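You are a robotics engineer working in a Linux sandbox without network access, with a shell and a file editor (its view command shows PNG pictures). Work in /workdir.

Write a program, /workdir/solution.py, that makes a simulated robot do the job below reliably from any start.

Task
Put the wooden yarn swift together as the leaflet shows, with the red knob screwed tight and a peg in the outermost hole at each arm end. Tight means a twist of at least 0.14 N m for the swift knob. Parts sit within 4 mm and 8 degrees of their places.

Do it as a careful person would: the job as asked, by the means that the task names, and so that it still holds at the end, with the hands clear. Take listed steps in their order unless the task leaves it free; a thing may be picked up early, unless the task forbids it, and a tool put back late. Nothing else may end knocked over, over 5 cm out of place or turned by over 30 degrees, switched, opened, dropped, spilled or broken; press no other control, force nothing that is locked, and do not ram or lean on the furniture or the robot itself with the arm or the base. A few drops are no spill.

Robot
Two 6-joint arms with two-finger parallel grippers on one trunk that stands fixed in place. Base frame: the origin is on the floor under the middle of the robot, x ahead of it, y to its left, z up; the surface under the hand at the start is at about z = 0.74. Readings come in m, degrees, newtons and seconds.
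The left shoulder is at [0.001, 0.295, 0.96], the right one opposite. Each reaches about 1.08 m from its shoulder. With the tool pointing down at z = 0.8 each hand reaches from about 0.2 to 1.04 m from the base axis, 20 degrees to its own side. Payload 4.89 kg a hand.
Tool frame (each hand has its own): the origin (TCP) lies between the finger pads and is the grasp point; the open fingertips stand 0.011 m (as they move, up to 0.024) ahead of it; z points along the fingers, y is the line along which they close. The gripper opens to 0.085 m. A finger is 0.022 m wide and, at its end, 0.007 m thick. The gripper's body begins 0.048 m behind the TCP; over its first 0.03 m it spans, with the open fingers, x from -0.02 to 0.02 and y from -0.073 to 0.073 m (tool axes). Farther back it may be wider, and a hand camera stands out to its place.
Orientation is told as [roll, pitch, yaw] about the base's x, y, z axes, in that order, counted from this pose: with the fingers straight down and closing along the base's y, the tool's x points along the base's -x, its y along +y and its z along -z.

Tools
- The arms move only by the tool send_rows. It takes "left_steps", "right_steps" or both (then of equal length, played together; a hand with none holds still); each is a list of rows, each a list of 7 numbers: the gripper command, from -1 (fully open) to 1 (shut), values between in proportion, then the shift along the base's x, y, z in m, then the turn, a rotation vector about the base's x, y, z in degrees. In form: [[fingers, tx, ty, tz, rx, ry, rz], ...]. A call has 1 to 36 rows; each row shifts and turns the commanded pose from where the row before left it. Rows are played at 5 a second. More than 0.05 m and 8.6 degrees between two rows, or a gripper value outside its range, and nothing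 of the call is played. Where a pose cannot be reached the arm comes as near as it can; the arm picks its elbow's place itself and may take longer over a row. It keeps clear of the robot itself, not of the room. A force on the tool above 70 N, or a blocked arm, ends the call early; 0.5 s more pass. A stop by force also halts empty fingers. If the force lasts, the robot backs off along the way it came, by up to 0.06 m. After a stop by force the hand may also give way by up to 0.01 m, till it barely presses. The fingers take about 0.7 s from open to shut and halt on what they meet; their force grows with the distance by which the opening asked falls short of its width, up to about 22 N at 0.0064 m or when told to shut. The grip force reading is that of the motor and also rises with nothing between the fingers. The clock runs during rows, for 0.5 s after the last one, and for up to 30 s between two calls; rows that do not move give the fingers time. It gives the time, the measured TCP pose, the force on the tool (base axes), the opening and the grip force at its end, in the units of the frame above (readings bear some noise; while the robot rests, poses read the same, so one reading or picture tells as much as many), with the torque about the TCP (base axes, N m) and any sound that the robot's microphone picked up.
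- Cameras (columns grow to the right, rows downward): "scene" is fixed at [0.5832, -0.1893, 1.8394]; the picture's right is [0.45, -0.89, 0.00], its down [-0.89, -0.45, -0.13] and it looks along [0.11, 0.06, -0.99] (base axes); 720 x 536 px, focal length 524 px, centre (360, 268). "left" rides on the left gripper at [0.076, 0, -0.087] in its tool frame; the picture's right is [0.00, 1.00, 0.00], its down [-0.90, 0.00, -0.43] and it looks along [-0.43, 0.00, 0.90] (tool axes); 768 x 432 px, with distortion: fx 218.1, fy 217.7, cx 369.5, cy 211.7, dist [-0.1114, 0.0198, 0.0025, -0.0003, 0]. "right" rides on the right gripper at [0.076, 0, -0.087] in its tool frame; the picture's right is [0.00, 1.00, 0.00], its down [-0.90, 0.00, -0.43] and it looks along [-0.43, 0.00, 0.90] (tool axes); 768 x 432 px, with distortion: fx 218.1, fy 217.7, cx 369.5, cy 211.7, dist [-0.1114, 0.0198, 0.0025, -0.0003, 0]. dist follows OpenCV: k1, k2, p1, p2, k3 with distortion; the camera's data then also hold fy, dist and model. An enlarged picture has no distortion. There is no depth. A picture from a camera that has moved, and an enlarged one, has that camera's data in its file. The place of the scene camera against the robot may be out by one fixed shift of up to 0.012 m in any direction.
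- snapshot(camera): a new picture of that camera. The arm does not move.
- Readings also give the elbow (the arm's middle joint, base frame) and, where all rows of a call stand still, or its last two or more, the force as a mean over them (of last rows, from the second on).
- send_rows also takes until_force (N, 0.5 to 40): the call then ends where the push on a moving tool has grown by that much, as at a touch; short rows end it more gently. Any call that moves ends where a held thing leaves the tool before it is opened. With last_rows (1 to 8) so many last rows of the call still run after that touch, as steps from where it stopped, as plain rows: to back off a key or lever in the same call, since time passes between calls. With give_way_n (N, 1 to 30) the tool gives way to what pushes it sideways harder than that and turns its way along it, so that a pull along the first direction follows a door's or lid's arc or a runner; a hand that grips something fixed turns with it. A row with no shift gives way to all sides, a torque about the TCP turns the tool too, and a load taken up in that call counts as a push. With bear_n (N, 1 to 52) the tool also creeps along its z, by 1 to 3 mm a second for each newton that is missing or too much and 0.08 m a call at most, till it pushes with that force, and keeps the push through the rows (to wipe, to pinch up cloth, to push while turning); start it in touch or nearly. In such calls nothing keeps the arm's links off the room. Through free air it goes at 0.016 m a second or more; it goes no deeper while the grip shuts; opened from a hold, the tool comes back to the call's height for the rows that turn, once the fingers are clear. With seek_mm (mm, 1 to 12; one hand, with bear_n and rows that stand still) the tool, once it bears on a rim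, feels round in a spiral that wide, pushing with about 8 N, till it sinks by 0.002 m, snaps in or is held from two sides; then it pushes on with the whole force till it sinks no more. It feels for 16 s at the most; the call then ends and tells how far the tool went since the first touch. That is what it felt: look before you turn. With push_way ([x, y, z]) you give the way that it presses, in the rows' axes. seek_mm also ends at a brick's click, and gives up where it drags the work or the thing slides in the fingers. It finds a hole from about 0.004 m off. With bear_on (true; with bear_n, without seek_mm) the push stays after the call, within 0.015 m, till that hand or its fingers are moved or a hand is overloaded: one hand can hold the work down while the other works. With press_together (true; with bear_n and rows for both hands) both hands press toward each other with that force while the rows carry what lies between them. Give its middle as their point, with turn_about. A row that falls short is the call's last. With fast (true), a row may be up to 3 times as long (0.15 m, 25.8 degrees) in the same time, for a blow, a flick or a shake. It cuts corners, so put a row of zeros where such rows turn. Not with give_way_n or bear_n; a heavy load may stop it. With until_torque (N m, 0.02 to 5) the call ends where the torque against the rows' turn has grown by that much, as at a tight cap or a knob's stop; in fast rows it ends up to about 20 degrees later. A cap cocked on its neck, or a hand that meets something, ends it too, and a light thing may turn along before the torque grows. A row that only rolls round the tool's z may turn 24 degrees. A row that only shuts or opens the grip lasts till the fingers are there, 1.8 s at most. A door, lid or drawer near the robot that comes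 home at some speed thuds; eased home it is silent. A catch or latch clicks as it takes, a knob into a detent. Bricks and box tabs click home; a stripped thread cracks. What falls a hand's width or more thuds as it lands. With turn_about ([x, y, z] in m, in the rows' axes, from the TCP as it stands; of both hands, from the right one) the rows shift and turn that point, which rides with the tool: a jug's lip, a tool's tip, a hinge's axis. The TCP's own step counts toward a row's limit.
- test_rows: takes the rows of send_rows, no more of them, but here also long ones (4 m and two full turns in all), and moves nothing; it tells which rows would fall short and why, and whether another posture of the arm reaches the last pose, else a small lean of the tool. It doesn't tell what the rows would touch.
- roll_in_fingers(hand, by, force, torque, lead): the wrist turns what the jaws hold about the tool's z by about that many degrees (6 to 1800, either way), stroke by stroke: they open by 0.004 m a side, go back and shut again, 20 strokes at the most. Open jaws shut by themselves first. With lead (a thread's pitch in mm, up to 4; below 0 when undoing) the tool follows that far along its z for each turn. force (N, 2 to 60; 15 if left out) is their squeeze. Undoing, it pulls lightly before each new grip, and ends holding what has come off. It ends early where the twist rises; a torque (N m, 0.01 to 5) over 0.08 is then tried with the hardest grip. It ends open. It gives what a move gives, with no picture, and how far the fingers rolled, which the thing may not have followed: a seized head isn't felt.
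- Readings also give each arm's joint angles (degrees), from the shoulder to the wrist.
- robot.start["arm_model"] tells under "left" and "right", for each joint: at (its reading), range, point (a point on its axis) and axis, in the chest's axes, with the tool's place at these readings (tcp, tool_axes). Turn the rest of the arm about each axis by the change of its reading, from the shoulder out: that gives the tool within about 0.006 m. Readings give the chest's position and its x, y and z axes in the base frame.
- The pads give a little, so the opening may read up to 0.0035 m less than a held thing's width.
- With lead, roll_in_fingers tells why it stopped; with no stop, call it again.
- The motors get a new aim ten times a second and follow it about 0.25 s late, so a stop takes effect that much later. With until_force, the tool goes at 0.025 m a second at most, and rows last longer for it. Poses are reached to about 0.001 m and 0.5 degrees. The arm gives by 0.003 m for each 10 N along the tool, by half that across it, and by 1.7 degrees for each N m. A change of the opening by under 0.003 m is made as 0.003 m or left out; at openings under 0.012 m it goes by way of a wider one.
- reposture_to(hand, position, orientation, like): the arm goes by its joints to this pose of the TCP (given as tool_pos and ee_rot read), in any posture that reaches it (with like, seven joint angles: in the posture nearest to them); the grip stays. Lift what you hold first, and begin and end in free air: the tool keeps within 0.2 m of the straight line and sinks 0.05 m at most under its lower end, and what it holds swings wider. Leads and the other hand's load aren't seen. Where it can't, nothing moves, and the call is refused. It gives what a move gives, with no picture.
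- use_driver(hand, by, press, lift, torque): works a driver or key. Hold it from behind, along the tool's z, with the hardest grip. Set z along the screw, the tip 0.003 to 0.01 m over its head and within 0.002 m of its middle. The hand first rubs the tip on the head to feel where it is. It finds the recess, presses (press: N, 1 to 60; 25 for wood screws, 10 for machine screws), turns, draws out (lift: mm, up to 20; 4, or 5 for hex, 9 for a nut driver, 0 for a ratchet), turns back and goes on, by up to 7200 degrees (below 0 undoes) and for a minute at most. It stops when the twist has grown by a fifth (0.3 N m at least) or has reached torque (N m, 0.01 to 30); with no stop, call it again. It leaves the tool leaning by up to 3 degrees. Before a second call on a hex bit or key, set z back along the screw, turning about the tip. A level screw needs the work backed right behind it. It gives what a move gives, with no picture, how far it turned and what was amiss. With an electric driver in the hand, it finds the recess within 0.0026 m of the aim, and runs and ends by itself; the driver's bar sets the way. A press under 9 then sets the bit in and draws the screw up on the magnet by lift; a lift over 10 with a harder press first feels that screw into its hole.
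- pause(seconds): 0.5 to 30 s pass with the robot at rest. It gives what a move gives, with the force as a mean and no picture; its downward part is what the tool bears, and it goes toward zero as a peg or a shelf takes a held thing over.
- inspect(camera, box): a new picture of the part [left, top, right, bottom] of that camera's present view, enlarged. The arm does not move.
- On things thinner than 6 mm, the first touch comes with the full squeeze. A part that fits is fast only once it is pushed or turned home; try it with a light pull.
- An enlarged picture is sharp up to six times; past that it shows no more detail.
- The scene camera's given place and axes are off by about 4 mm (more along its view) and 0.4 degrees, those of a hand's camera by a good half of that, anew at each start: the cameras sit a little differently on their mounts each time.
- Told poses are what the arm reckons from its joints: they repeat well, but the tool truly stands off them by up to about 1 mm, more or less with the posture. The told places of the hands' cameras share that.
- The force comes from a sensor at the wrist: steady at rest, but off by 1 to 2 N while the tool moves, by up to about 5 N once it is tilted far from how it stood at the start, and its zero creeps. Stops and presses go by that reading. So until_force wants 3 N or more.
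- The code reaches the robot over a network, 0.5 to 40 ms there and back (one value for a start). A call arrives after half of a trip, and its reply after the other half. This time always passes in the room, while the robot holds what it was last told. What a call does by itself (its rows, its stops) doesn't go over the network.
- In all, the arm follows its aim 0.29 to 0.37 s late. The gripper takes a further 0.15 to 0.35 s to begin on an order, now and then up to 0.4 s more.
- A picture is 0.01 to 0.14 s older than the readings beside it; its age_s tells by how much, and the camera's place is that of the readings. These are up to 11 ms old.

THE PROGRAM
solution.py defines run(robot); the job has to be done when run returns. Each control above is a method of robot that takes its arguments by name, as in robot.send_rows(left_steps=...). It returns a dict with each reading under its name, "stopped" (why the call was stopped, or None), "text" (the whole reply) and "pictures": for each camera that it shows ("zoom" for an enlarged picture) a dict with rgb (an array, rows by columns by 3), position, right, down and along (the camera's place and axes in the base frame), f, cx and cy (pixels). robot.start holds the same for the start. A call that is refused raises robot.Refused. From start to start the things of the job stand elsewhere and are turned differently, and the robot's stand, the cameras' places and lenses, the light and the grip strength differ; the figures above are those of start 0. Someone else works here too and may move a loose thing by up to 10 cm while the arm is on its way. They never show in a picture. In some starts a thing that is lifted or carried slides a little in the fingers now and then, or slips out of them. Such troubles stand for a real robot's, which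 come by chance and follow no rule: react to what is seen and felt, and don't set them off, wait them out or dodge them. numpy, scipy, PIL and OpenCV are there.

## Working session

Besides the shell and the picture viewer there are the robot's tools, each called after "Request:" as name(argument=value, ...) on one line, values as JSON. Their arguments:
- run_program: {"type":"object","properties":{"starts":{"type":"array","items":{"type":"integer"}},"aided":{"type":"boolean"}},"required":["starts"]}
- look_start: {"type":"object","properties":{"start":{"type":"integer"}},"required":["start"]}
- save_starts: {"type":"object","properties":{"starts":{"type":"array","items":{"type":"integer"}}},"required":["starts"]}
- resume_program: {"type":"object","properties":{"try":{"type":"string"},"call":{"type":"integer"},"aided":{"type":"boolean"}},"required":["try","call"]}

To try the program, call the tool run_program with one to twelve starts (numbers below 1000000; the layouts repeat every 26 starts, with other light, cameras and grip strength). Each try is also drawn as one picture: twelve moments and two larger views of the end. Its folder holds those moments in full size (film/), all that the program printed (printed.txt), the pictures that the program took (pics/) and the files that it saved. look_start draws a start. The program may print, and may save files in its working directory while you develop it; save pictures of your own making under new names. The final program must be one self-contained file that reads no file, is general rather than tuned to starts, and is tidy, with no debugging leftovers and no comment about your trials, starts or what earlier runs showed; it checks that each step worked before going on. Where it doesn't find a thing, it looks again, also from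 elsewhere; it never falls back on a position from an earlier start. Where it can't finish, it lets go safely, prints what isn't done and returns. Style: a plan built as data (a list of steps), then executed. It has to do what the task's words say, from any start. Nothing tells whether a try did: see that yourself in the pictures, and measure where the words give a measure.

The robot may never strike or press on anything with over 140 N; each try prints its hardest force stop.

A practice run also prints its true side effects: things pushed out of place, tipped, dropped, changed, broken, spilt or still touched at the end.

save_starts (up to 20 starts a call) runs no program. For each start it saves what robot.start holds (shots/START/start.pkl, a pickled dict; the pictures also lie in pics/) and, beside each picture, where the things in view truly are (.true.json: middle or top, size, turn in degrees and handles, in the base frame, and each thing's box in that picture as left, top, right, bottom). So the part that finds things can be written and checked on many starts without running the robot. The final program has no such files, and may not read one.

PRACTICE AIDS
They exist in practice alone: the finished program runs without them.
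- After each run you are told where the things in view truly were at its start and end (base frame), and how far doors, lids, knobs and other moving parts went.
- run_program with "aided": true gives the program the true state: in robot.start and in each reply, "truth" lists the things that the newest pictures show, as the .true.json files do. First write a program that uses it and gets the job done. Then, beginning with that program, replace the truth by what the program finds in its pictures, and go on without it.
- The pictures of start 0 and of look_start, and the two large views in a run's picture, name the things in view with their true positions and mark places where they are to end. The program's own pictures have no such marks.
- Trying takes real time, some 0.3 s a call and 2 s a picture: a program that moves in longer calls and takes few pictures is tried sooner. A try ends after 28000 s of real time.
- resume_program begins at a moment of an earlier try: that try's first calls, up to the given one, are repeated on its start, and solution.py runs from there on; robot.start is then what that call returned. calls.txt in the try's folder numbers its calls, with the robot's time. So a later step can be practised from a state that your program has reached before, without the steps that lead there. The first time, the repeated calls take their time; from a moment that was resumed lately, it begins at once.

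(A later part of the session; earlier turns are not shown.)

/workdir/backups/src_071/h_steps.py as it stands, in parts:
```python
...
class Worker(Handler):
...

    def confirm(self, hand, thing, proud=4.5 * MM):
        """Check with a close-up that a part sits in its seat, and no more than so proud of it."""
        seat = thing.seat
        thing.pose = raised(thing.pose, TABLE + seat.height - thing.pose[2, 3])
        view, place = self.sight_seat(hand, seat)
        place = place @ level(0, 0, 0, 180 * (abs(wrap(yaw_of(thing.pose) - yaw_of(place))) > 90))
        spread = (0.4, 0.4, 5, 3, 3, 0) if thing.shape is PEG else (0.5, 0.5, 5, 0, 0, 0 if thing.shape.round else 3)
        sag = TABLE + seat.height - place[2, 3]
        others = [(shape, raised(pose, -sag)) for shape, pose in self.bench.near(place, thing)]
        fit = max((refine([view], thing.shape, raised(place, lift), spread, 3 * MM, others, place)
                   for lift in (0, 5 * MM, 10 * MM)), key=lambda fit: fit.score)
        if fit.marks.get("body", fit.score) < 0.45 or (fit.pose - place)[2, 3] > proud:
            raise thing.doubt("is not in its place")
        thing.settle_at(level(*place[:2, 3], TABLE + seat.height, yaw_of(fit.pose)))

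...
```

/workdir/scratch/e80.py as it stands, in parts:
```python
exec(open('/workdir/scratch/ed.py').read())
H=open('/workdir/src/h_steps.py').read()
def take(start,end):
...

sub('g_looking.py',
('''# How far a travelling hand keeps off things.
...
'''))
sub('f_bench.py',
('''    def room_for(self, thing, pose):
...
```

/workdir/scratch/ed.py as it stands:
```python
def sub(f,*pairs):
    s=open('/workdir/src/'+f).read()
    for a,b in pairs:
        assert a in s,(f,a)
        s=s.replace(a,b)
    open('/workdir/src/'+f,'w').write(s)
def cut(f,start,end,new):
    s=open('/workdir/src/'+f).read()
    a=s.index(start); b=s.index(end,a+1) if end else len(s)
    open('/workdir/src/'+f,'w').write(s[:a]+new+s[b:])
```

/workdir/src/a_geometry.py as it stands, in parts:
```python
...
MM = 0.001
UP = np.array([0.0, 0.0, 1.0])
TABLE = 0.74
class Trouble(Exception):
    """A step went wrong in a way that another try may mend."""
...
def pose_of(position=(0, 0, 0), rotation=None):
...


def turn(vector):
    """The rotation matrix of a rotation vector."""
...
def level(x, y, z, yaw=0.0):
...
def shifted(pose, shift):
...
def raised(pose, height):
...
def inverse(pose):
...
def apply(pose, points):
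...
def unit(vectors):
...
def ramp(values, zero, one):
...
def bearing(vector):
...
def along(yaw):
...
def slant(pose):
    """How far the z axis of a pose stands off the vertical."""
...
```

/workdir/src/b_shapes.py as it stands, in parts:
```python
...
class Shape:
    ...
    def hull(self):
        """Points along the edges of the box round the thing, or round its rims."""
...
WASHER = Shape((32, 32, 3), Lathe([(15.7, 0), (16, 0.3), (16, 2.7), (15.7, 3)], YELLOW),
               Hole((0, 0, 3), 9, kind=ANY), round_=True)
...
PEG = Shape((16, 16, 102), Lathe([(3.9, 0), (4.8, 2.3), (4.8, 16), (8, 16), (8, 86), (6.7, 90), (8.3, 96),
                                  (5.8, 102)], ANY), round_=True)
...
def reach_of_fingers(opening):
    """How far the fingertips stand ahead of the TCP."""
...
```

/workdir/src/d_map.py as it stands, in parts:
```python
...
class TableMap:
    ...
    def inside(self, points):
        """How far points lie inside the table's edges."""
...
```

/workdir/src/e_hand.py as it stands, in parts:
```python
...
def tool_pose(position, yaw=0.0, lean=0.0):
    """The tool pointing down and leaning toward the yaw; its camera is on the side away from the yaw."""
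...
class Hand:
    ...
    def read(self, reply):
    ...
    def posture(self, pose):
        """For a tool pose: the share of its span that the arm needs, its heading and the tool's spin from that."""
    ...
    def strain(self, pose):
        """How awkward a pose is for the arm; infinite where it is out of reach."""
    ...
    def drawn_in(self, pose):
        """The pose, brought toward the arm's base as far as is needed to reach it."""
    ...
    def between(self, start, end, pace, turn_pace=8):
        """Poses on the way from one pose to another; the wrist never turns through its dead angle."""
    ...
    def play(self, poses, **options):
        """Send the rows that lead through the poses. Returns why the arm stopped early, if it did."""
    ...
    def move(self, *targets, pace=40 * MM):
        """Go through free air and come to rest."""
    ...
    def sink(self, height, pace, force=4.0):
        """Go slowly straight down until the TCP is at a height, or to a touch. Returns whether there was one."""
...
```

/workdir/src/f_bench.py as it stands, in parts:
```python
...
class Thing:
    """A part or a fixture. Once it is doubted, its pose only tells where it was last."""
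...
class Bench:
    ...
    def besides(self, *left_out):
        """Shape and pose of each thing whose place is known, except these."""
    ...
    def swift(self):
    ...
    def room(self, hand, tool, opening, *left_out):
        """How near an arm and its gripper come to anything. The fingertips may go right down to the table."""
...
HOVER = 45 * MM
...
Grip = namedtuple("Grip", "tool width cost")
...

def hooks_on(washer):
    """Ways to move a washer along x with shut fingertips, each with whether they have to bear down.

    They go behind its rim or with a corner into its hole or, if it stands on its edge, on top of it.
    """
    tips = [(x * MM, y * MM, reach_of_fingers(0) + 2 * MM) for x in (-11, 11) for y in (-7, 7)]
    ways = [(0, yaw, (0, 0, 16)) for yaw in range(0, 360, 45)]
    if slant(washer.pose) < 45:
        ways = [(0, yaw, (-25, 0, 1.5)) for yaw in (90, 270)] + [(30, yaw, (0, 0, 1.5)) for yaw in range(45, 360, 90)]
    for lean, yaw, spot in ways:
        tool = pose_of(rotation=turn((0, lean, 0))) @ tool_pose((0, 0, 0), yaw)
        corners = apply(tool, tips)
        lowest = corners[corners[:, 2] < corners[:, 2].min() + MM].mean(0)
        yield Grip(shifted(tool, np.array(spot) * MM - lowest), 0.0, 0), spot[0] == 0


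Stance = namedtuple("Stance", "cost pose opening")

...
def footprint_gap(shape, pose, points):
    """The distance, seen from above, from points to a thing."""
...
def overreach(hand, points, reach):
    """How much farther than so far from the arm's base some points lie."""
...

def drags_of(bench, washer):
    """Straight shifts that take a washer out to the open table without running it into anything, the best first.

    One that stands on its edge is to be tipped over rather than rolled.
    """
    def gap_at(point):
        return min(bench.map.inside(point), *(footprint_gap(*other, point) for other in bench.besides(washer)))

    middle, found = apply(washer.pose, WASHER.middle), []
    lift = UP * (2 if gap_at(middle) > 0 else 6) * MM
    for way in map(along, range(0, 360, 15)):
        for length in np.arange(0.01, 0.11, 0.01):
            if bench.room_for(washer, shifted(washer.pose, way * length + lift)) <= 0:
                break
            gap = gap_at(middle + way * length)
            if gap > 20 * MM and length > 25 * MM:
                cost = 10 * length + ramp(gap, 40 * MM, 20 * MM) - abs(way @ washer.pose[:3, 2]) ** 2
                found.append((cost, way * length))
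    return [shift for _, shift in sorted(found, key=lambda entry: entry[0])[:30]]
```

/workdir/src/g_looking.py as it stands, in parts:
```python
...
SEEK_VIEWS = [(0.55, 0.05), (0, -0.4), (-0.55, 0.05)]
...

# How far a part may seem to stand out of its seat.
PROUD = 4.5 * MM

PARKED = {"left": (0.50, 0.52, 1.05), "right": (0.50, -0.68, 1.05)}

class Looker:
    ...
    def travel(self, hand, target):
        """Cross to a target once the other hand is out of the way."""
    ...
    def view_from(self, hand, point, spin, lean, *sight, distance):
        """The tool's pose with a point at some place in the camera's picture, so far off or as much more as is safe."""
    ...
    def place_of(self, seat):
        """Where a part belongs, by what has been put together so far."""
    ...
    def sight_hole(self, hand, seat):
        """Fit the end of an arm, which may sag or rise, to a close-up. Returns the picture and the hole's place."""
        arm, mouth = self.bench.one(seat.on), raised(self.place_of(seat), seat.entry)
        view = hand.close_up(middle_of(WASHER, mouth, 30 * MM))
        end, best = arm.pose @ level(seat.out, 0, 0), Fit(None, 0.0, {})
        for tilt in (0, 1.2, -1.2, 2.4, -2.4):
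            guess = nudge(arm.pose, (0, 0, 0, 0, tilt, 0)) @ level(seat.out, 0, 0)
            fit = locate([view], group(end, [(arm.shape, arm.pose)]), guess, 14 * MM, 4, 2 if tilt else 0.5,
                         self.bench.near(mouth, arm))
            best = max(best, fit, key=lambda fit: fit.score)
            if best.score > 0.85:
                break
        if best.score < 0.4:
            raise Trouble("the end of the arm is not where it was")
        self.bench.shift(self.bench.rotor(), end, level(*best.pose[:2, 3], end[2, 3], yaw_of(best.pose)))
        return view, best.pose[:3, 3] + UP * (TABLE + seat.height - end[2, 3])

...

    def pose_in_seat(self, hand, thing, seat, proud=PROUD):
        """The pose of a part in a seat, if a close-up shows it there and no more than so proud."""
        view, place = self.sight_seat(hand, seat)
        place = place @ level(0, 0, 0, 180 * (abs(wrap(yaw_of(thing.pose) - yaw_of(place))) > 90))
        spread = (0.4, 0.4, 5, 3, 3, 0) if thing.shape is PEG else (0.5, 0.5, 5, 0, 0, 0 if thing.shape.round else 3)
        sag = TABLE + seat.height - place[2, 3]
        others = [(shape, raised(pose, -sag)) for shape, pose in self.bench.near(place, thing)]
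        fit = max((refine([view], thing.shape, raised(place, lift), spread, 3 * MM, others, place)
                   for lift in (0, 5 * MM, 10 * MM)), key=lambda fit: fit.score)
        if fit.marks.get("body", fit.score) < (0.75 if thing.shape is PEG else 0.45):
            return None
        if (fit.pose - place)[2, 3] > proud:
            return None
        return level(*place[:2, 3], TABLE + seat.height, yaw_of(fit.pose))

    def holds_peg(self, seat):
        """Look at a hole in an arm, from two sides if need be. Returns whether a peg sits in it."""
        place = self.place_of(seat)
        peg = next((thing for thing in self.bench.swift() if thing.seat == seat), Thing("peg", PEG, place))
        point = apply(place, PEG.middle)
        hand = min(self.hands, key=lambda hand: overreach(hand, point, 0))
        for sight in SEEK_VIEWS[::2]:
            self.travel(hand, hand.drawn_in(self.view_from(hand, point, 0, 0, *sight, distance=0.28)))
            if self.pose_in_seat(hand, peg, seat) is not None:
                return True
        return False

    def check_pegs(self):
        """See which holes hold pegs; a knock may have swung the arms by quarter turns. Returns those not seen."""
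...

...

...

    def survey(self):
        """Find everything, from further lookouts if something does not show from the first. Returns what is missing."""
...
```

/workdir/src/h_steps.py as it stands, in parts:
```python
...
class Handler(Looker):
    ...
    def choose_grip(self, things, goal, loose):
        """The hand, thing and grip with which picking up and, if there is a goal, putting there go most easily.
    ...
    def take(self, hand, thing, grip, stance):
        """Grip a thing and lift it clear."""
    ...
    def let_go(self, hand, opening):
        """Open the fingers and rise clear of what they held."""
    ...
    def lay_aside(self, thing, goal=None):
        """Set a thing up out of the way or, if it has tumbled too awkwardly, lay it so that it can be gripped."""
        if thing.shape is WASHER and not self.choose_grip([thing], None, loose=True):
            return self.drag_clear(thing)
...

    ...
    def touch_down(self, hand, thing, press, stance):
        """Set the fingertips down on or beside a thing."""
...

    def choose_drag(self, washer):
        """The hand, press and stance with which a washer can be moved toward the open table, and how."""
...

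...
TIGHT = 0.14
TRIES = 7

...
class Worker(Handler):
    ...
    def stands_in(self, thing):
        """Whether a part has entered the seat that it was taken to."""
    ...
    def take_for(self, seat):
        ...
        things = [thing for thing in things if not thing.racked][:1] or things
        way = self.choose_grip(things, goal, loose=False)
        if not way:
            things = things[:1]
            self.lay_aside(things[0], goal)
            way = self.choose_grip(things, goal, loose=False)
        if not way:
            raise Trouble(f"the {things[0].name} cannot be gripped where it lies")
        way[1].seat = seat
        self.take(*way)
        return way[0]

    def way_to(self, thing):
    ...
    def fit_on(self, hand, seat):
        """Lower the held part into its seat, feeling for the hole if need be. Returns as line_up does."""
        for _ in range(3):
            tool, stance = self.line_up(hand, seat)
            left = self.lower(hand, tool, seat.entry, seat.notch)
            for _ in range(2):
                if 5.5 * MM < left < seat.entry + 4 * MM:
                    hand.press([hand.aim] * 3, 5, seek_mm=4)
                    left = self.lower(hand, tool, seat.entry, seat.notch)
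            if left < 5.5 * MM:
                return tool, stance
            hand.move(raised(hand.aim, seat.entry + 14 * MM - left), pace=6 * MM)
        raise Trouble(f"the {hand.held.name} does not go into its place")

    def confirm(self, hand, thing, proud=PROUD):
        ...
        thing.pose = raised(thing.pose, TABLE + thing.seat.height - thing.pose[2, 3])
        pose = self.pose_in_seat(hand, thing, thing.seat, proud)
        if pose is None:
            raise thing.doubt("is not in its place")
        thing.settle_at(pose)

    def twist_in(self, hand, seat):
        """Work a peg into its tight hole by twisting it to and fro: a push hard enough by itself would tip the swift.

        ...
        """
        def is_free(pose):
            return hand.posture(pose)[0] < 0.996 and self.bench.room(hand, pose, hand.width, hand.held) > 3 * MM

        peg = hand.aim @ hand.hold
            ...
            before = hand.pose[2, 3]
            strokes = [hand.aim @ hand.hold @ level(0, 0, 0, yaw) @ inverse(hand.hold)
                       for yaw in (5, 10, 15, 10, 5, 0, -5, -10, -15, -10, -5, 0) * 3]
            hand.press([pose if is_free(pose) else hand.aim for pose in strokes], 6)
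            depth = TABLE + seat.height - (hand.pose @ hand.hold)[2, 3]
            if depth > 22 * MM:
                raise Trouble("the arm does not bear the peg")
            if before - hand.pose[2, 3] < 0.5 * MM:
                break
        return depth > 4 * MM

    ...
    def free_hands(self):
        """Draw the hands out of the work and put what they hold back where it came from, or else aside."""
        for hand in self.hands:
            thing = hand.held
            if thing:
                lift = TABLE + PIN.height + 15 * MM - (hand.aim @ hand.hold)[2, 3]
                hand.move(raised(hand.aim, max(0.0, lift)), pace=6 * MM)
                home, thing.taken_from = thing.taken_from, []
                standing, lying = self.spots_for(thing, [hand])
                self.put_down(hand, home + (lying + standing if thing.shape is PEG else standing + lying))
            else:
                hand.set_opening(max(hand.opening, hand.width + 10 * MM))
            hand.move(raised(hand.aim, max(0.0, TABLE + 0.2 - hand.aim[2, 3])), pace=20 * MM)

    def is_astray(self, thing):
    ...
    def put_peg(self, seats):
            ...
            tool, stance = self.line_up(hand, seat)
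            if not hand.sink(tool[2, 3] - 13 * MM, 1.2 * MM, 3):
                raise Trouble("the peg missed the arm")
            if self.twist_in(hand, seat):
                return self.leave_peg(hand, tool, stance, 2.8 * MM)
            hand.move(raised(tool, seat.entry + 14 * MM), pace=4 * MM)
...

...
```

Request:
run_program(starts=[100,103,105,107,110])

```text
start 100: the program ran to its end; ended at 942 s after 343 calls; force stops 0; side effects: none; picture: runs/077_start100/film.png
truly, at the start (base frame, m): 
truly, at the end (base frame, m): swift foot with axle middle [0.745, -0.098, 0.781], turned -86.0 degrees; swift cross foot middle [0.745, -0.098, 0.752], turned -175.0 degrees; swift hub middle [0.745, -0.097, 0.775], turned 123.0 degrees; swift arm middle [0.746, -0.098, 0.798], turned -39.0 degrees; swift arm middle [0.746, -0.098, 0.798], turned 51.0 degrees; yarn peg middle [0.893, -0.218, 0.842], turned -29.0 degrees; yarn peg middle [0.599, 0.021, 0.843], turned 1.0 degrees; yarn peg middle [0.866, 0.049, 0.842], turned -20.0 degrees; yarn peg middle [0.625, -0.246, 0.843], turned -70.0 degrees; brass washer middle [0.745, -0.098, 0.787], turned -74.0 degrees; brass washer middle [0.745, -0.098, 0.808], turned -75.0 degrees; swift knob middle [0.745, -0.098, 0.824], turned 48.0 degrees
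   WRENCH 0.24
== end 19 (call 338, t 933.3, real 2023)

start 103: the program ran to its end; ended at 1064 s after 393 calls; force stops 0; side effects: none; picture: runs/077_start103/film.png
truly, at the start (base frame, m): 
truly, at the end (base frame, m): swift foot with axle middle [0.755, -0.072, 0.781], turned 105.0 degrees; swift cross foot middle [0.755, -0.072, 0.752], turned -164.0 degrees; swift hub middle [0.755, -0.072, 0.775], turned 163.0 degrees; swift arm middle [0.755, -0.072, 0.798], turned -29.0 degrees; swift arm middle [0.755, -0.072, 0.798], turned 61.0 degrees; yarn peg middle [0.922, -0.163, 0.843], turned -94.0 degrees; yarn peg middle [0.589, 0.019, 0.842], turned -119.0 degrees; yarn peg middle [0.847, 0.095, 0.842], turned -23.0 degrees; yarn peg middle [0.664, -0.239, 0.842], turned -91.0 degrees; brass washer middle [0.755, -0.072, 0.808], turned -59.0 degrees; swift knob middle [0.755, -0.072, 0.824], turned 20.0 degrees; peg block middle [0.756, -0.524, 0.751], turned -113.0 degrees
Trouble: the knob is not where it was
== RECOVER call 201 t 419.3
   SEEK163 KNOB guess [825.  252.5] -> [824.8 253.6 740. ] yaw 0.0 sl 0.0 tilt 0 score 0.88 7s
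   WRENCH 0.23
Trouble: the peg slipped out of the fingers
== RECOVER call 258 t 698.5
   SEEK185 PEG guess [ 884.8 -259.9] -> [ 867.1 -315.2  748. ] yaw 40.1 sl 89.9 tilt 90 score 0.97 5s
== end 19 (call 388, t 1054.6, real 2194)

start 105: the program ran to its end; ended at 1060 s after 411 calls; force stops 0; side effects: none; picture: runs/077_start105/film.png
truly, at the start (base frame, m): 
truly, at the end (base frame, m): swift foot with axle middle [0.717, -0.14, 0.781], turned 133.0 degrees; swift cross foot middle [0.717, -0.14, 0.752], turned -136.0 degrees; swift hub middle [0.717, -0.14, 0.775], turned 24.0 degrees; swift arm middle [0.717, -0.14, 0.798], turned 178.0 degrees; swift arm middle [0.717, -0.14, 0.798], turned 88.0 degrees; yarn peg middle [0.907, -0.147, 0.843], turned -36.0 degrees; yarn peg middle [0.527, -0.134, 0.842], turned -13.0 degrees; yarn peg middle [0.724, 0.05, 0.843], turned -2.0 degrees; yarn peg middle [0.71, -0.33, 0.843], turned -75.0 degrees; brass washer middle [0.717, -0.14, 0.808], turned -77.0 degrees; swift knob middle [0.717, -0.14, 0.824], turned -112.0 degrees
Trouble: the spacer slipped out of the fingers
== RECOVER call 69 t 136.3
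   SEEK110 SPACER guess [ 685.  -342.5] -> [ 668.8 -341.   760.8] yaw -10.1 sl 89.1 tilt 89 score 0.97 6s
Trouble: the knob is not where it was
== RECOVER call 251 t 513.2
   SEEK215 KNOB guess [832.5 142.5] -> [833.5 142.6 740. ] yaw -0.0 sl 0.0 tilt 0 score 0.86 7s
   WRENCH 0.25
== end 19 (call 406, t 1051.5, real 2072)

start 107: the program ran to its end; ended at 970 s after 348 calls; force stops 0; side effects: none; picture: runs/077_start107/film.png
truly, at the start (base frame, m): 
truly, at the end (base frame, m): swift foot with axle middle [0.749, -0.135, 0.781], turned -45.0 degrees; swift cross foot middle [0.749, -0.135, 0.752], turned 45.0 degrees; swift hub middle [0.749, -0.135, 0.775], turned -147.0 degrees; swift arm middle [0.749, -0.135, 0.798], turned 180.0 degrees; swift arm middle [0.749, -0.135, 0.798], turned 89.0 degrees; yarn peg middle [0.939, -0.137, 0.842], turned -31.0 degrees; yarn peg middle [0.558, -0.134, 0.842], turned -10.0 degrees; yarn peg middle [0.751, 0.055, 0.843], turned 0.0 degrees; yarn peg middle [0.747, -0.325, 0.842], turned -61.0 degrees; brass washer middle [0.749, -0.135, 0.787], turned -76.0 degrees; brass washer middle [0.749, -0.135, 0.808], turned -75.0 degrees; swift knob middle [0.749, -0.135, 0.824], turned 8.0 degrees
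   WRENCH 0.20
== end 19 (call 343, t 961.2, real 1962)

start 110: the program ran to its end; ended at 1152 s after 428 calls; force stops 0; side effects: none; picture: runs/077_start110/film.png
truly, at the start (base frame, m): 
truly, at the end (base frame, m): swift foot with axle middle [0.765, 0.011, 0.781], turned -86.0 degrees; swift cross foot middle [0.765, 0.011, 0.752], turned -175.0 degrees; swift hub middle [0.765, 0.011, 0.775], turned 123.0 degrees; swift arm middle [0.766, 0.011, 0.798], turned -40.0 degrees; swift arm middle [0.766, 0.011, 0.798], turned 50.0 degrees; yarn peg middle [0.913, -0.11, 0.843], turned -31.0 degrees; yarn peg middle [0.62, 0.133, 0.843], turned 10.0 degrees; yarn peg middle [0.888, 0.157, 0.843], turned -21.0 degrees; yarn peg middle [0.644, -0.134, 0.842], turned -51.0 degrees; brass washer middle [0.766, 0.012, 0.808], turned -64.0 degrees; swift knob middle [0.765, 0.011, 0.824], turned 114.0 degrees
   WRENCH 0.24
Trouble: the peg is not in its place
== RECOVER call 334 t 912.3
   SEEK250 PEG guess [982.5 152.5] -> [897.5 147.8 791.7] yaw -0.0 sl 0.0 tilt 0 score 0.95 5s
== end 19 (call 423, t 1143.1, real 2234)
```

```bash
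cd /workdir; grep -n "Trouble" -B32 runs/077_start110/log.txt | cut -c1-200; grep -h "TWIST" runs/077_*/log.txt | tr '\n' ' '; grep -h "^==" runs/077_start107/log.txt | tail -6
```

```text
601-#320 inspect right [302, 116, 430, 280]
602-   fit204 PEG #320 [897.9 149.8 840. ] yaw 36.0 sl 0.0 d[ 1.3  1.3 -1.2] score 0.96 body:0.96
603-   fit205 PEG #320 [896.9 149.1 841.2] yaw 36.0 sl 0.2 d[-1.  -0.7  1.2] score 0.96 body:0.96
604-   HOLD [41.8  0.3 60.7] [-0. 35.  0.]
605-#321 inspect right [278, 58, 433, 183]
606-   fit206 GROUP #321 [896.9 148.3 788.8] yaw 46.2 sl 0.0 d[ 0.5  0.7 -0.2] score 0.74 end:0.80 side:0.77 sockets:0.67
607-   fit207 GROUP #321 [898.1 149.2 787.1] yaw 46.1 sl 1.2 d[ 0.1 -0.   2.1] score 0.71 end:0.87 side:0.71 sockets:0.54
608-   fit208 GROUP #321 [896.5 147.9 789.3] yaw 46.4 sl 1.2 d[ 2.6  1.3 -3.6] score 0.62 end:0.80 side:0.76 sockets:0.30
609-   fit209 GROUP #321 [902.  151.7 782.6] yaw 45.9 sl 2.4 d[0.  0.  1.9] score 0.57 end:0.80 side:0.66 sockets:0.24
610-   fit210 GROUP #321 [891.6 143.1 796.4] yaw 46.4 sl 2.4 d[ 0.2 -0.9 -0.3] score 0.42 end:0.80 side:0.35 sockets:0.11
611-#322 t871.6 send r 3r d[ 0.3  0.1 -0.2]  -> [896.  148.4 915. ] [0.1, -34.7, 36.0] w15.6 F[-0.2, -0.2, 0.7] T[0.04, 0.03, 0.11]   e31.5
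612-#323 t873.5 send r 6r d[  1.   -0.6 -30.4]  -> [897.6 147.6 884.5] [0.1, -34.7, 36.0] w15.6 F[-0.4, 0.3, 0.5] T[0.01, -0.01, 0.06]   e32.8
613-#324 t875.4 send r 6r d[-0.6  0.2  0.1]  -> [897.1 148.  883.9] [0.1, -34.7, 36.0] w15.6 F[0.3, 0.0, 0.1] T[0.05, 0.05, 0.1]   e33.0
614-#325 t879.2 send r 27r d[  0.    0.  -32.3] {'until_force': 3} -> [896.7 147.9 869.2] [0.1, -34.8, 36.0] w15.6 F[0.1, 0.3, 1.7] T[0.03, 0.02, 0.08] stopped in row 16 (right hand): the force on the
615-#326 t881.5 send r 8r d[ 2.7  2.8 -0.1] {'bear_n': 6.1, 'push_way': [0, 0, -1]} -> [898.7 150.7 865.6] [-0.7, -32.1, 36.6] w15.6 F[0.5, -0.2, 4.2] T[0.12, 0.0, 0.13]   e28.0
616-#327 t889.5 send r 36r d[0. 0. 0.] {'bear_n': 6.1, 'push_way': [0, 0, -1]} -> [898.6 150.8 856.5] [-0.6, -31.9, 36.4] w15.6 F[-0.6, -1.0, 5.2] T[-0.05, 0.14, 0.06]   e28.0
617-#328 t897.4 send r 36r d[ 0.  0. -0.] {'bear_n': 6.1, 'push_way': [0, 0, -1]} -> [898.6 150.6 851.9] [-0.7, -31.8, 36.6] w15.6 F[0.7, 0.3, 5.9] T[0.04, 0.1, 0.05]   e28.0
618-#329 t905.4 send r 36r d[0. 0. 0.] {'bear_n': 6.1, 'push_way': [0, 0, -1]} -> [898.8 150.7 851.6] [-0.7, -31.7, 36.5] w15.6 F[0.4, 0.0, 6.5] T[0.05, 0.11, 0.06]   e27.8
619-   TWIST True left -13.1
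620-#330 t907.5 send r 7r d[-2.  -3.  12.7]  -> [896.6 147.7 860.4] [0.3, -34.8, 36.0] w15.6 F[-0.4, 0.1, -0.4] T[0.09, -0.1, 0.06]   e34.0
621-#331 t909.0 send r 4r d[ 0.  -0.1  4.2]  -> [896.8 147.3 864.4] [-0.2, -34.9, 36.3] w15.6 F[-0.6, -0.7, -0.6] T[0.16, -0.07, 0.09]   e34.1
622-#332 t910.2 send r 1r d[0. 0. 0.]  -> [896.7 147.1 864.6] [-0.1, -35.2, 36.2] w30.0 F[-0.3, -0.3, -0.3] T[0.11, -0.06, 0.09]   e34.6
623-#333 t912.3 send r 7r d[ 0.  0. 45.]  -> [896.7 147.3 909.5] [-0.1, -35.2, 36.2] w30.0 F[-0.1, 0.0, 0.1] T[0.06, -0.03, 0.06]   e32.7
624-#334 inspect right [279, 63, 438, 187]
625-   fit211 GROUP #334 [897.3 147.3 788.8] yaw 45.8 sl 0.0 d[ 0.4  0.7 -0.2] score 0.69 end:0.75 side:0.72 sockets:0.58
626-   fit212 GROUP #334 [898.  147.6 786.7] yaw 45.7 sl 1.2 d[-0.5 -0.7  1.7] score 0.57 end:0.38 side:0.71 sockets:0.62
627-   fit213 GROUP #334 [897.8 147.8 788.9] yaw 46.1 sl 1.2 d[ 2.5  1.3 -4.1] score 0.53 end:0.25 side:0.70 sockets:0.62
628-   fit214 GROUP #334 [898.4 147.4 784.9] yaw 45.4 sl 2.4 d[-1.7 -0.8  3.9] score 0.71 end:0.80 side:0.65 sockets:0.67
629-   fit215 GROUP #334 [892.3 142.3 795.7] yaw 45.7 sl 2.4 d[-2.1 -3.3 -1.2] score 0.47 end:0.78 side:0.36 sockets:0.26
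630-   fit216 PEG #334 [898.1 147.7 790.1] yaw 45.4 sl 0.6 d[-0.2  0.3  3.2] score 0.99 body:0.99
631-   fit217 PEG #334 [898.1 147.7 790.1] yaw 45.4 sl 0.6 d[-0.2  0.3 -1.8] score 0.99 body:0.99
632-   fit218 PEG #334 [898.1 147.7 790.1] yaw 45.4 sl 0.6 d[-0.2  0.3 -6.8] score 0.99 body:0.99
633:Trouble: the peg is not in its place
   TWIST True left -12.4    TWIST True left -11.8    TWIST True left -13.0    TWIST True left -11.2    TWIST True left -12.9    TWIST True left -11.5    TWIST True left -12.6    TWIST True left -14.3    TWIST True left -15.0    TWIST True left -14.2    TWIST True left -13.6    TWIST True left -12.4    TWIST True left -13.5    TWIST True left -12.4    TWIST True left -13.3    TWIST True left -13.7    TWIST True left -12.2    TWIST True left -12.8    TWIST True left -13.1    TWIST True left -12.2    TWIST True left -12.9 == 14 put in the first peg (call 243, t 678.2, real 1231)
== 15 put in the second peg (call 265, t 741.8, real 1386)
== 16 put in the third peg (call 286, t 801.6, real 1543)
== 17 put in the fourth peg (call 309, t 868.0, real 1732)
== 18 square the arms and check the pegs (call 333, t 938.7, real 1943)
== end 19 (call 343, t 961.2, real 1962)
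```

```bash
cd /workdir; cat scratch/x_drag.py scratch/x_drops.py scratch/x_knob2.py; cat scratch/t50.py | head -60; cat src/cc_fallen.py
```

```text
PLAN = PLAN[:2]
def extra(w):
    b = w.bench; hand = w.hands[0]
    th = max((b.one(s) for s in (CROSS_FOOT, SPACER)), key=lambda t: overreach(hand, t.pose[:3, 3], 0))
    for mode in ('pitch', 'roll'):
        top = apply(th.pose, UP * th.shape.height); yaw = bearing(top - hand.base)
        hand.opening = (60 * MM if not th.shape.round else 14 * MM) if mode == 'pitch' else 0.0
        tool = tool_pose((0, 0, 0), yaw, 45) @ level(0, 0, 0, 168 if mode == 'pitch' else 90)
        if not np.isfinite(hand.strain(shifted(tool, top - along(yaw) * 0.05))): tool = tool_pose((0, 0, 0), yaw, 45) @ level(0, 0, 0, -168)
        tips = apply(tool, gripper_hull(hand.opening)[:30, :3]); low = tips[tips[:, 2] < tips[:, 2].min() + 3 * MM].mean(0); low[2] = tips[:, 2].min()
        tool = shifted(tool, top - low - along(yaw) * 6 * MM)
        log(mode, th.name, _ps(th.pose), hand.posture(tool), b.room(tool, hand.opening, th), out=True)
        w.travel(hand, hand.drawn_in(raised(tool, 30 * MM))); w.look_at(hand, th); log('before', _ps(th.pose), out=True)
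        hand.move(hand.drawn_in(raised(tool, 12 * MM))); hand.feel(raised(tool, -12 * MM), 1.5 * MM, 4)
        hand.play([raised(hand.aim, -2 * MM)] * 3)
        for k in range(3):
            hand.play(hand.between(hand.aim, shifted(hand.aim, along(yaw) * -10 * MM), 4 * MM))
        th.pose = shifted(th.pose, along(yaw) * -30 * MM)
        hand.move(raised(hand.aim, 40 * MM)); log(w.look_at(hand, th, 35 * MM), 'after', _ps(th.pose), out=True)
# injected drops: GROUPS = list of (steps with a drop, last step)
GROUPS = [((4, 5, 6, 7, 8, 9), 9), ((4, 5, 6, 7, 8, 9), 9), ((10, 11, 13, 14, 15, 16), 16)]
_S = {}
def before(w, k):
    if not _S:
        seed = int(abs(w.hands[0].base[0] * 1e6 + w.hands[1].lens.focal[0] * 1e3 + w.hands[0].lens.centre[0] * 1e4)) % 100000
        _S['rng'] = np.random.default_rng(seed); _S['group'] = GROUPS[seed % len(GROUPS)]; log('GROUP', _S['group'], out=True)
    if k > _S['group'][1]: return 'stop'
    _S['armed'] = k in _S['group'][0] and not (RESUME and isinstance(RESUME[1], str) and not _DONE)
_take = Handler.take
def take(self, hand, thing, grip, stance):
    _take(self, hand, thing, grip, stance)
    if _S.get('armed'):
        _S['armed'] = False; r = _S['rng']
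        skip = int(r.choice([0, 1, 2, 4], p=[0.65, 0.2, 0.1, 0.05]))
        self.robot.drop = dict(hand=hand, skip=skip, share=r.uniform(0.1, 0.95))
Handler.take = take
def extra(w):
    hand = w.hands[0]; hand.aim = hand.pose
    r = w.robot.roll_in_fingers(hand=hand.name, by=1080, force=15, torque=0.07, lead=1.25)
    hand.read(r); hand.aim = hand.pose
    log({k: v for k, v in r.items() if not k.startswith(('left', 'right', 'chest', 'text'))}, out=True)
    hand.overview()
    hand.opening = 50 * MM
    h = hand.posture(hand.aim)[1]
    hand.move(tool_pose(hand.aim[:3, 3], h + 60))
    hand.set_opening(0)
    def twist(n, step): return [hand.aim @ level(0, 0, 0, step * k) for k in range(n + 1)]
    for force in (0, 0, 0, 0, 0, 6, 6, 12, 12, 12):
        if force: hand.press([hand.aim] * 5 + twist(4, 1), force)
        else: hand.play(twist(4, 1))
        hand.overview()
    hand.set_opening(50 * MM)
exec(open('/workdir/scratch/dev.py').read())
exec(open('/workdir/scratch/hook.py').read().replace("open('log.txt', 'w')","open('/tmp/log.txt','w')").replace("open('fits.pkl', 'wb')","open('/tmp/f.pkl','wb')").replace("open('seeks.pkl', 'wb')","open('/tmp/s.pkl','wb')").replace("open('start.pkl', 'wb')","open('/tmp/st.pkl','wb')"))
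class R: start={}; Refused=Exception; n=0
for f in sorted(glob.glob('/workdir/runs/06[4567]_start83/staterec*.pkl')):
    d,n=f.rsplit('/',1); w=_load(R(),d,n[5:-4])
    for wa in [t for t in w.bench.things if t.shape is WASHER and not t.seated]:
        t=time.time()
        try:
            s,h,p,st=w.choose_drag(wa); tool=st.pose@p.tool
            print(d[-11:],n,_ps(wa.pose),'->',s*1000,h.name,_ps(tool),f'strain {h.strain(tool):.2f} {time.time()-t:.1f}s')
        except Trouble as e: print(d[-11:],n,_ps(wa.pose),e,len(drags_of(w.bench,wa)),f'{time.time()-t:.1f}s')


# ---------------------------------------------------------------- things that have fallen

def tinted(view, shape, others):
    """A copy of a close-up that shows what looks like a thing's stuff. Where other things are, that counts for less."""
    pixels = np.moveaxis(np.mgrid[:view.size[1]:4, :view.size[0]:4][::-1], 0, -1) + 1.5
    rays = np.insert((pixels - view.centre) / view.focal, 2, 1, axis=-1).reshape(-1, 3) @ view.pose[:3, :3].T
    ground = view.eye + rays * (TABLE - view.eye[2]) / rays[:, 2:]
    bare = view.shows(ground, others)
    twin = np.any([other.hides(place, ground, view.eye) for other, place in others if other is shape], 0)
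    weight = 0.4 * ~twin + 0.6 * bare
    colours = hues(view.sample(pixels, 1.5)).reshape(-1, 3)
    tint = likeness(shape, against_table(colours, colours[bare] if bare.any() else colours)) * weight
    other = copy.copy(view)
    other.rgb = cv2.resize(np.dstack([tint.reshape(pixels.shape[:2])] * 3).astype(np.float32), tuple(view.size))
    other.smoothed = {}
    return other


def tint_steps(inner, outer, edges):
    return (inner - outer)[..., 0] * ~np.isin(edges.groups, ("hole", "sockets"))


def colour_steps(inner, outer, edges):
    return contrast(inner, outer, np.full_like(edges.kinds, ANY))


def swarm(views, shape, guess, reach, measure, widest):
    """Match a thing's outline to some pictures with ever narrower swarms of poses, shifted and turned every way."""
    random, sights = np.random.default_rng(0), outlines(views, shape, guess, 80)
    free = np.array([1, 1, 1, 1, 1, not shape.round])
    levers = np.sqrt(np.sum(shape.size ** 2) - shape.size ** 2) / 2
    steps = random.uniform(-1, 1, (3000, 6)) * ([reach] * 3 + [25] * 3) * free
    for width in np.geomspace(widest, widest / 4.7, 10):
        scores = np.zeros(len(steps))
        for view, edges, normals, pixel in sights:
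            points = (edges.points - shape.middle) @ turn(-steps[:, 3:]) + shape.middle + steps[:, None, :3]
            inner, outer = either_side(view, apply(guess, points), normals, width / pixel)
            scores += measure(inner, outer, edges) @ group_weights(edges)
        best = steps[np.argsort(-scores)[:40]]
        scatter = 0.6 * width * free * [1, 1, 1, *np.degrees(1 / levers)]
        steps = np.repeat(best, 15, 0) + random.normal(size=(600, 6)) * scatter
    pose = shape.posed(apply(guess, shape.middle + best[0, :3]), guess[:3, :3] @ turn(best[0, 3:]))
    return Fit(pose, scores.max(), {})


def attitudes(shape, yaw):
    """Rough ways in which a fallen thing may lie."""
    if not shape.round:
        return [turn(UP * yaw) @ turn((roll, 0, 0)) for roll in range(0, 360, 90)]
    tilts = {PEG: (0, 90), WASHER: (0, 45, 90), SPACER: (0, 45, 90), KNOB: (0, 45, 90, 135, 180)}[shape]
    return [turn(UP * way) @ turn((0, tilt, 0)) for tilt in tilts for way in range(0, 360, 45 if tilt % 180 else 360)]


def trued(shape, pose, others):
    """A fitted pose made level if it is nearly so, and set on the table or on the top that it nearly touches."""
    axis, tilt = pose[:3, 2], slant(pose)
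    if shape in (SPACER, WASHER) and tilt > 90:
        axis, tilt = -axis, 180 - tilt
    propped = any(other.distance(place, apply(pose, shape.hull())).min() < 5 * MM for other, place in others)
    if tilt < (3 if propped else 12):
        rotation = turn(UP * yaw_of(pose))
    else:
        rotation = turn(UP * bearing(axis)) @ turn((0, tilt, 0)) if shape.round else pose[:3, :3]
    pose = shape.posed(apply(pose, shape.middle), rotation)
    floors = [TABLE] + [place[2, 3] + other.height for other, place in others]
    gap = min((apply(pose, shape.hull())[:, 2].min() - floor for floor in floors), key=abs)
    return raised(pose, -gap) if abs(gap) < 2 * MM else pose


def can_rest(shape, pose, others):
    """Whether a thing in some pose touches the table or another thing, without lying inside either."""
    hull, core = (apply(pose, shape.middle + share * (shape.hull() - shape.middle)) for share in (1, 0.7))
    gap = min([hull[:, 2].min() - TABLE] + [other.distance(place, hull).min() for other, place in others])
    buried = np.any([other.distance(place, core + UP * 2 * MM) == 0 for other, place in others], 0)
    return -6 * MM < gap < 12 * MM and np.mean(buried) < 0.3


def densest(tints, shape, guess, reach):
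    """The point near a guess where tinted pictures agree best that a small thing's stuff is."""
    steps = np.arange(-reach, reach, 5 * MM)
    points = np.array(list(itertools.product(steps + guess[0], steps + guess[1], TABLE + np.arange(2, 80, 6) * MM)))
    votes = [view.sample(view.project(points), shape.size[0] / 4 / view.pixel_size(guess))[:, 0] * view.shows(points)
             for view in tints]
    return points[np.argmax(np.sum(np.sqrt(votes), 0))]


def locate_fallen(views, shape, guess, reach, others):
    """Find a thing that may lie any way round, and on other things, in close-ups from several sides."""
    def polished(pose):
        for play in (4 * MM, 2 * MM):
            pose, score, marks = refine(views, shape, pose, (5, 5, 5, 15, 15, 0 if shape.round else 5), play, others)
        shown = np.mean([len(view.edges(shape, pose, others)[1]) / len(shape.outline(pose, view.eye).points)
                         for view in views])
        return Fit(pose, score * ramp(shown, 0.15, 0.5) * can_rest(shape, pose, others), marks)

    def merit(fit):
        return fit.score + 0.04 * (slant(fit.pose) < 20)

    tints = [tinted(view, shape, others) for view in views]
    middle = np.array([*apply(guess, shape.middle)[:2], TABLE + 30 * MM])
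    if shape.round:
        middle, reach = densest(tints, shape, middle, reach), shape.size.max() / 2
    starts = []
    for pictures, *how in [(tints, tint_steps, 7 * MM)] + [(views, colour_steps, 3 * MM)] * (shape is WASHER):
        rough = [swarm(pictures, shape, shape.posed(middle, attitude), min(reach, 40 * MM), *how)
                 for attitude in attitudes(shape, yaw_of(guess))]
        starts += [fit for fit in rough[:1] + sorted(rough[1:], key=lambda fit: -fit.score)[:5] if fit.score > 0.1]
    best = max((polished(start.pose) for start in starts), key=merit, default=Fit(guess, 0.0, {}))
    middle, rotation = apply(best.pose, shape.middle), best.pose[:3, :3]
    rolled = [np.eye(3)] if shape.round else [rotation @ turn((roll, 0, 0)) for roll in (90, 180, 270)]
    best = max([best] + [polished(shape.posed(middle, other)) for other in rolled], key=merit)
    return best._replace(pose=trued(shape, best.pose, others))
```

```bash
cd /workdir; cat > scratch/e81.py <<'E'
exec(open('/workdir/scratch/ed.py').read())
cut('f_bench.py','def hooks_on(','Stance = namedtuple','''def hooks_on(thing):
    """Ways to move a small thing along x with shut fingertips, each with whether they have to bear down.

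    They go on top of it or, if it is a washer that lies flat, behind its rim or with a corner into its hole.
    """
    tips = [(x * MM, y * MM, reach_of_fingers(0) + 2 * MM) for x in (-11, 11) for y in (-7, 7)]
    lying = slant(thing.pose) > 45
    if thing.shape is WASHER and not lying:
        ways = [(0, yaw, (-25, 0, 1.5)) for yaw in (90, 270)] + [(30, yaw, (0, 0, 1.5)) for yaw in range(45, 360, 90)]
    else:
        top = thing.shape.size[0 if lying else 2] / MM / 2
        spots = itertools.product((0, 28) if thing.shape is PEG else [0], (0, 4, -4), [top])
        ways = [(0, yaw, spot) for spot in spots for yaw in (0, 180, 90, 270, 45, 135, 225, 315)]
    for lean, yaw, spot in ways:
        tool = pose_of(rotation=turn((0, lean, 0))) @ tool_pose((0, 0, 0), yaw)
        corners = apply(tool, tips)
        lowest = corners[corners[:, 2] < corners[:, 2].min() + MM].mean(0)
        yield Grip(shifted(tool, np.array(spot) * MM - lowest), 0.0, 0), spot[0] >= 0


''')
cut('f_bench.py','def drags_of(',None,'''def drags_of(bench, thing):
    """Straight shifts that take a small thing out to the open table without running it into anything, the best first.

    What could roll is rather to go along its axis. A peg must, and it may graze things on the way.
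    """
    def gap_at(points):
        gaps = [bench.map.inside(points), *(footprint_gap(*other, points) for other in bench.besides(thing))]
        return np.min(gaps)

    shape, axis, found = thing.shape, thing.pose[:3, 2], []
    middle, is_peg = apply(thing.pose, shape.middle), shape is PEG
    core = middle + np.outer((-1, 0, 1), axis) * 43 * MM * is_peg
    body = apply(thing.pose, shape.hull() * ((0.4, 0.4, 1) if is_peg else 1))
    body += UP * (2 if gap_at(middle) > 0 else 6) * MM
    for way in map(along, bearing(axis) + np.arange(0, 360, 180 if is_peg else 15)):
        for length in np.arange(0.01, 0.11, 0.01):
            if bench.gap(np.pad(body + way * length, ((0, 0), (0, 1))), thing) <= 0:
                break
            gap = gap_at(core + way * length) - shape.size[0] / 2
            if length > 25 * MM and (gap > 4 * MM or is_peg and bench.map.inside(core + way * length).min() > 0):
                cost = 10 * length + 1.5 * ramp(gap, 24 * MM, 4 * MM) - abs(way @ axis) ** 2
                found.append((cost, way * length))
    return [shift for _, shift in sorted(found, key=lambda entry: entry[0])[:30]]
''')
cut('h_steps.py','    def choose_drag(','# ------------------------------------------------------------','''    def choose_drag(self, thing):
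        """The hand, press and stance with which a small thing can be moved toward the open table, and how."""
        drags, opening = drags_of(self.bench, thing), thing.shape.size[1] + 30 * MM
        for (press, bears), shift, hand in itertools.product(hooks_on(thing), drags, self.hands):
            start = level(*apply(thing.pose, thing.shape.middle), bearing(shift))
            shift = unit(shift) * 30 * MM if bears and thing.shape is WASHER else shift
            path = [(shifted(start, shift * share), 0) for share in np.linspace(0, 1, 5)]
            if all(hand.strain(pose @ press.tool) < 1.5 and self.bench.room(hand, pose @ press.tool, gap, thing) > MM
                   for pose, gap in path + [(raised(start, 25 * MM), opening)]):
                return hand, press, Stance(0, start, 0), shift, bears
        raise Trouble(f"the fingers cannot get at the {thing.name}")

    def drag_clear(self, thing):
        """Move a small thing with the shut fingertips until it lies where it can be gripped."""
        for _ in range(4):
            hand, press, stance, shift, bears = self.choose_drag(thing)
            self.touch_down(hand, thing, press, stance)
            path = [hand.aim] * 4 + hand.between(hand.aim, shifted(hand.aim, shift), 3 * MM)
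            if bears:
                hand.press(path, 3)
            else:
                hand.play([raised(pose, MM) for pose in path], until_force=6)
            hand.move(raised(hand.aim, HOVER), pace=10 * MM)
            thing.pose, thing.doubted = shifted(thing.pose, shift / 2), True
            if self.survey():
                raise Trouble(f"the {thing.name} was moved out of sight")
            if self.choose_grip([thing], None, loose=True):
                return


''')
sub('h_steps.py',
('''        if thing.shape is WASHER and not self.choose_grip([thing], None, loose=True):''','''        if thing.shape.round and not self.choose_grip([thing], None, loose=True):'''),
('TRIES = 7','TRIES = 10'),
('''        way = self.choose_grip(things, goal, loose=False)
        if not way:
            things = things[:1]
            self.lay_aside(things[0], goal)
            way = self.choose_grip(things, goal, loose=False)
        if not way:
            raise Trouble(f"the {things[0].name} cannot be gripped where it lies")
        way[1].seat = seat
        self.take(*way)
        return way[0]
''','''        for _ in range(3):
            way = self.choose_grip(things, goal, loose=False)
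            if way:
                way[1].seat = seat
                self.take(*way)
                return way[0]
            things = things[:1]
            self.lay_aside(things[0], goal)
        raise Trouble(f"the {things[0].name} cannot be gripped where it lies")
'''),
('''        pose = self.pose_in_seat(hand, thing, thing.seat, proud)
        if pose is None:
''','''        pose = self.pose_in_seat(hand, thing, thing.seat, proud)
        if pose is None and thing.shape is PEG:
            pose = self.pose_in_hole(thing, thing.seat, proud)
        if pose is None:
'''),
('''        def is_free(pose):
            return hand.posture(pose)[0] < 0.996 and self.bench.room(hand, pose, hand.width, hand.held) > 3 * MM
''','''        def twisted(yaw):
            return hand.aim @ hand.hold @ level(0, 0, 0, yaw) @ inverse(hand.hold)

        def is_free(yaw):
            pose = twisted(yaw)
            return hand.posture(pose)[0] < 0.996 and self.bench.room(hand, pose, hand.width, hand.held) > 3 * MM
'''),
('''            strokes = [hand.aim @ hand.hold @ level(0, 0, 0, yaw) @ inverse(hand.hold)
                       for yaw in (5, 10, 15, 10, 5, 0, -5, -10, -15, -10, -5, 0) * 3]
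            hand.press([pose if is_free(pose) else hand.aim for pose in strokes], 6)
            depth = TABLE + seat.height - (hand.pose @ hand.hold)[2, 3]
            if depth > 22 * MM:
                raise Trouble("the arm does not bear the peg")
            if before - hand.pose[2, 3] < 0.5 * MM:
                break
''','''            limits = [[0, *itertools.takewhile(is_free, way * np.array([5, 10, 15]))][-1] for way in (-1, 1)]
            yaws = np.clip((5, 10, 15, 10, 5, 0, -5, -10, -15, -10, -5, 0) * 3, *limits)
            hand.press([twisted(yaw) for yaw in yaws], 6)
            depth = TABLE + seat.height - (hand.pose @ hand.hold)[2, 3]
            if before - hand.pose[2, 3] < 0.5 * MM or depth > 18 * MM:
                break
'''),
('''            if not hand.sink(tool[2, 3] - 13 * MM, 1.2 * MM, 3):
                raise Trouble("the peg missed the arm")
            if self.twist_in(hand, seat):
''','''            if hand.sink(tool[2, 3] - 13 * MM, 1.2 * MM, 3) and self.twist_in(hand, seat):
'''),
('''        """Draw the hands out of the work and put what they hold back where it came from, or else aside."""
        for hand in self.hands:
            thing = hand.held
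            if thing:
''','''        """Draw the hands out of the work and put what they hold back where it came from, or else aside.

        A peg that has entered its hole is left there, as pulling on it would drag the swift along.
        """
        for hand in self.hands:
            thing = hand.held
            if thing:
                thing.pose = hand.pose @ hand.hold
            if thing and thing.shape is PEG and self.stands_in(thing):
                self.let_go(hand, hand.width + 14 * MM)
                thing.doubted = True
            elif thing:
'''))
cut('g_looking.py','    def holds_peg(','    def check_pegs(','''    def pose_in_hole(self, peg, seat, proud):
        """Look at a hole in an arm, from two sides if need be. Returns the pose of a peg if one sits in it."""
        point = apply(self.place_of(seat), PEG.middle)
        hand = min(self.hands, key=lambda hand: overreach(hand, point, 0))
        for sight in SEEK_VIEWS[::2]:
            self.travel(hand, hand.drawn_in(self.view_from(hand, point, 0, 0, *sight, distance=0.28)))
            pose = self.pose_in_seat(hand, peg, seat, proud)
            if pose is not None:
                return pose
        return None

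    def holds_peg(self, seat):
        stand_in = Thing("peg", PEG, self.place_of(seat))
        peg = next((thing for thing in self.bench.swift() if thing.seat == seat), stand_in)
        return self.pose_in_hole(peg, seat, 4 * MM) is not None

''')
sub('g_looking.py',
('''
# How far a part may seem to stand out of its seat.
PROUD = 4.5 * MM
''',''),
('def pose_in_seat(self, hand, thing, seat, proud=PROUD):','def pose_in_seat(self, hand, thing, seat, proud):'),
('''            best = max(best, fit, key=lambda fit: fit.score)
            if best.score > 0.85:
''','''            best = max(best, fit._replace(score=fit.score - 0.02 * abs(tilt)), key=lambda fit: fit.score)
            if best.score > 0.83:
'''))
sub('h_steps.py',('proud=PROUD','proud=4.5 * MM'))
E
python scratch/e81.py; sed -i 's/spot\[0\] >= 0/spot[0] >= 0/' src/f_bench.py; git -C /workdir status 2>/dev/null | head -1; grep -n "spot\[0\]" src/f_bench.py backups/src_076/f_bench.py; grep -n "def bearing" -A4 src/a_geometry.py; grep -n "def slant" -A4 src/a_geometry.py;  grep -n "def yaw_of" -A6 src/a_geometry.py
```

```text
src/f_bench.py:198:        yield Grip(shifted(tool, np.array(spot) * MM - lowest), 0.0, 0), spot[0] >= 0
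backups/src_076/f_bench.py:194:        yield Grip(shifted(tool, np.array(spot) * MM - lowest), 0.0, 0), spot[0] == 0
83:def bearing(vector):
84-    return np.degrees(np.arctan2(vector[1], vector[0]))
85-
86-
87-def along(yaw):
99:def slant(pose):
100-    """How far the z axis of a pose stands off the vertical."""
101-    return np.degrees(np.arccos(np.clip(pose[2, 2], -1, 1)))
102-
103-
91:def yaw_of(pose):
92-    return bearing(pose[:3, 0]) if abs(pose[2, 0]) < 0.7 else bearing(pose[:3, 1]) - 90
93-
94-
95-def wrap(angle, period=360.0):
96-    return (angle + period / 2) % period - period / 2
97-
```

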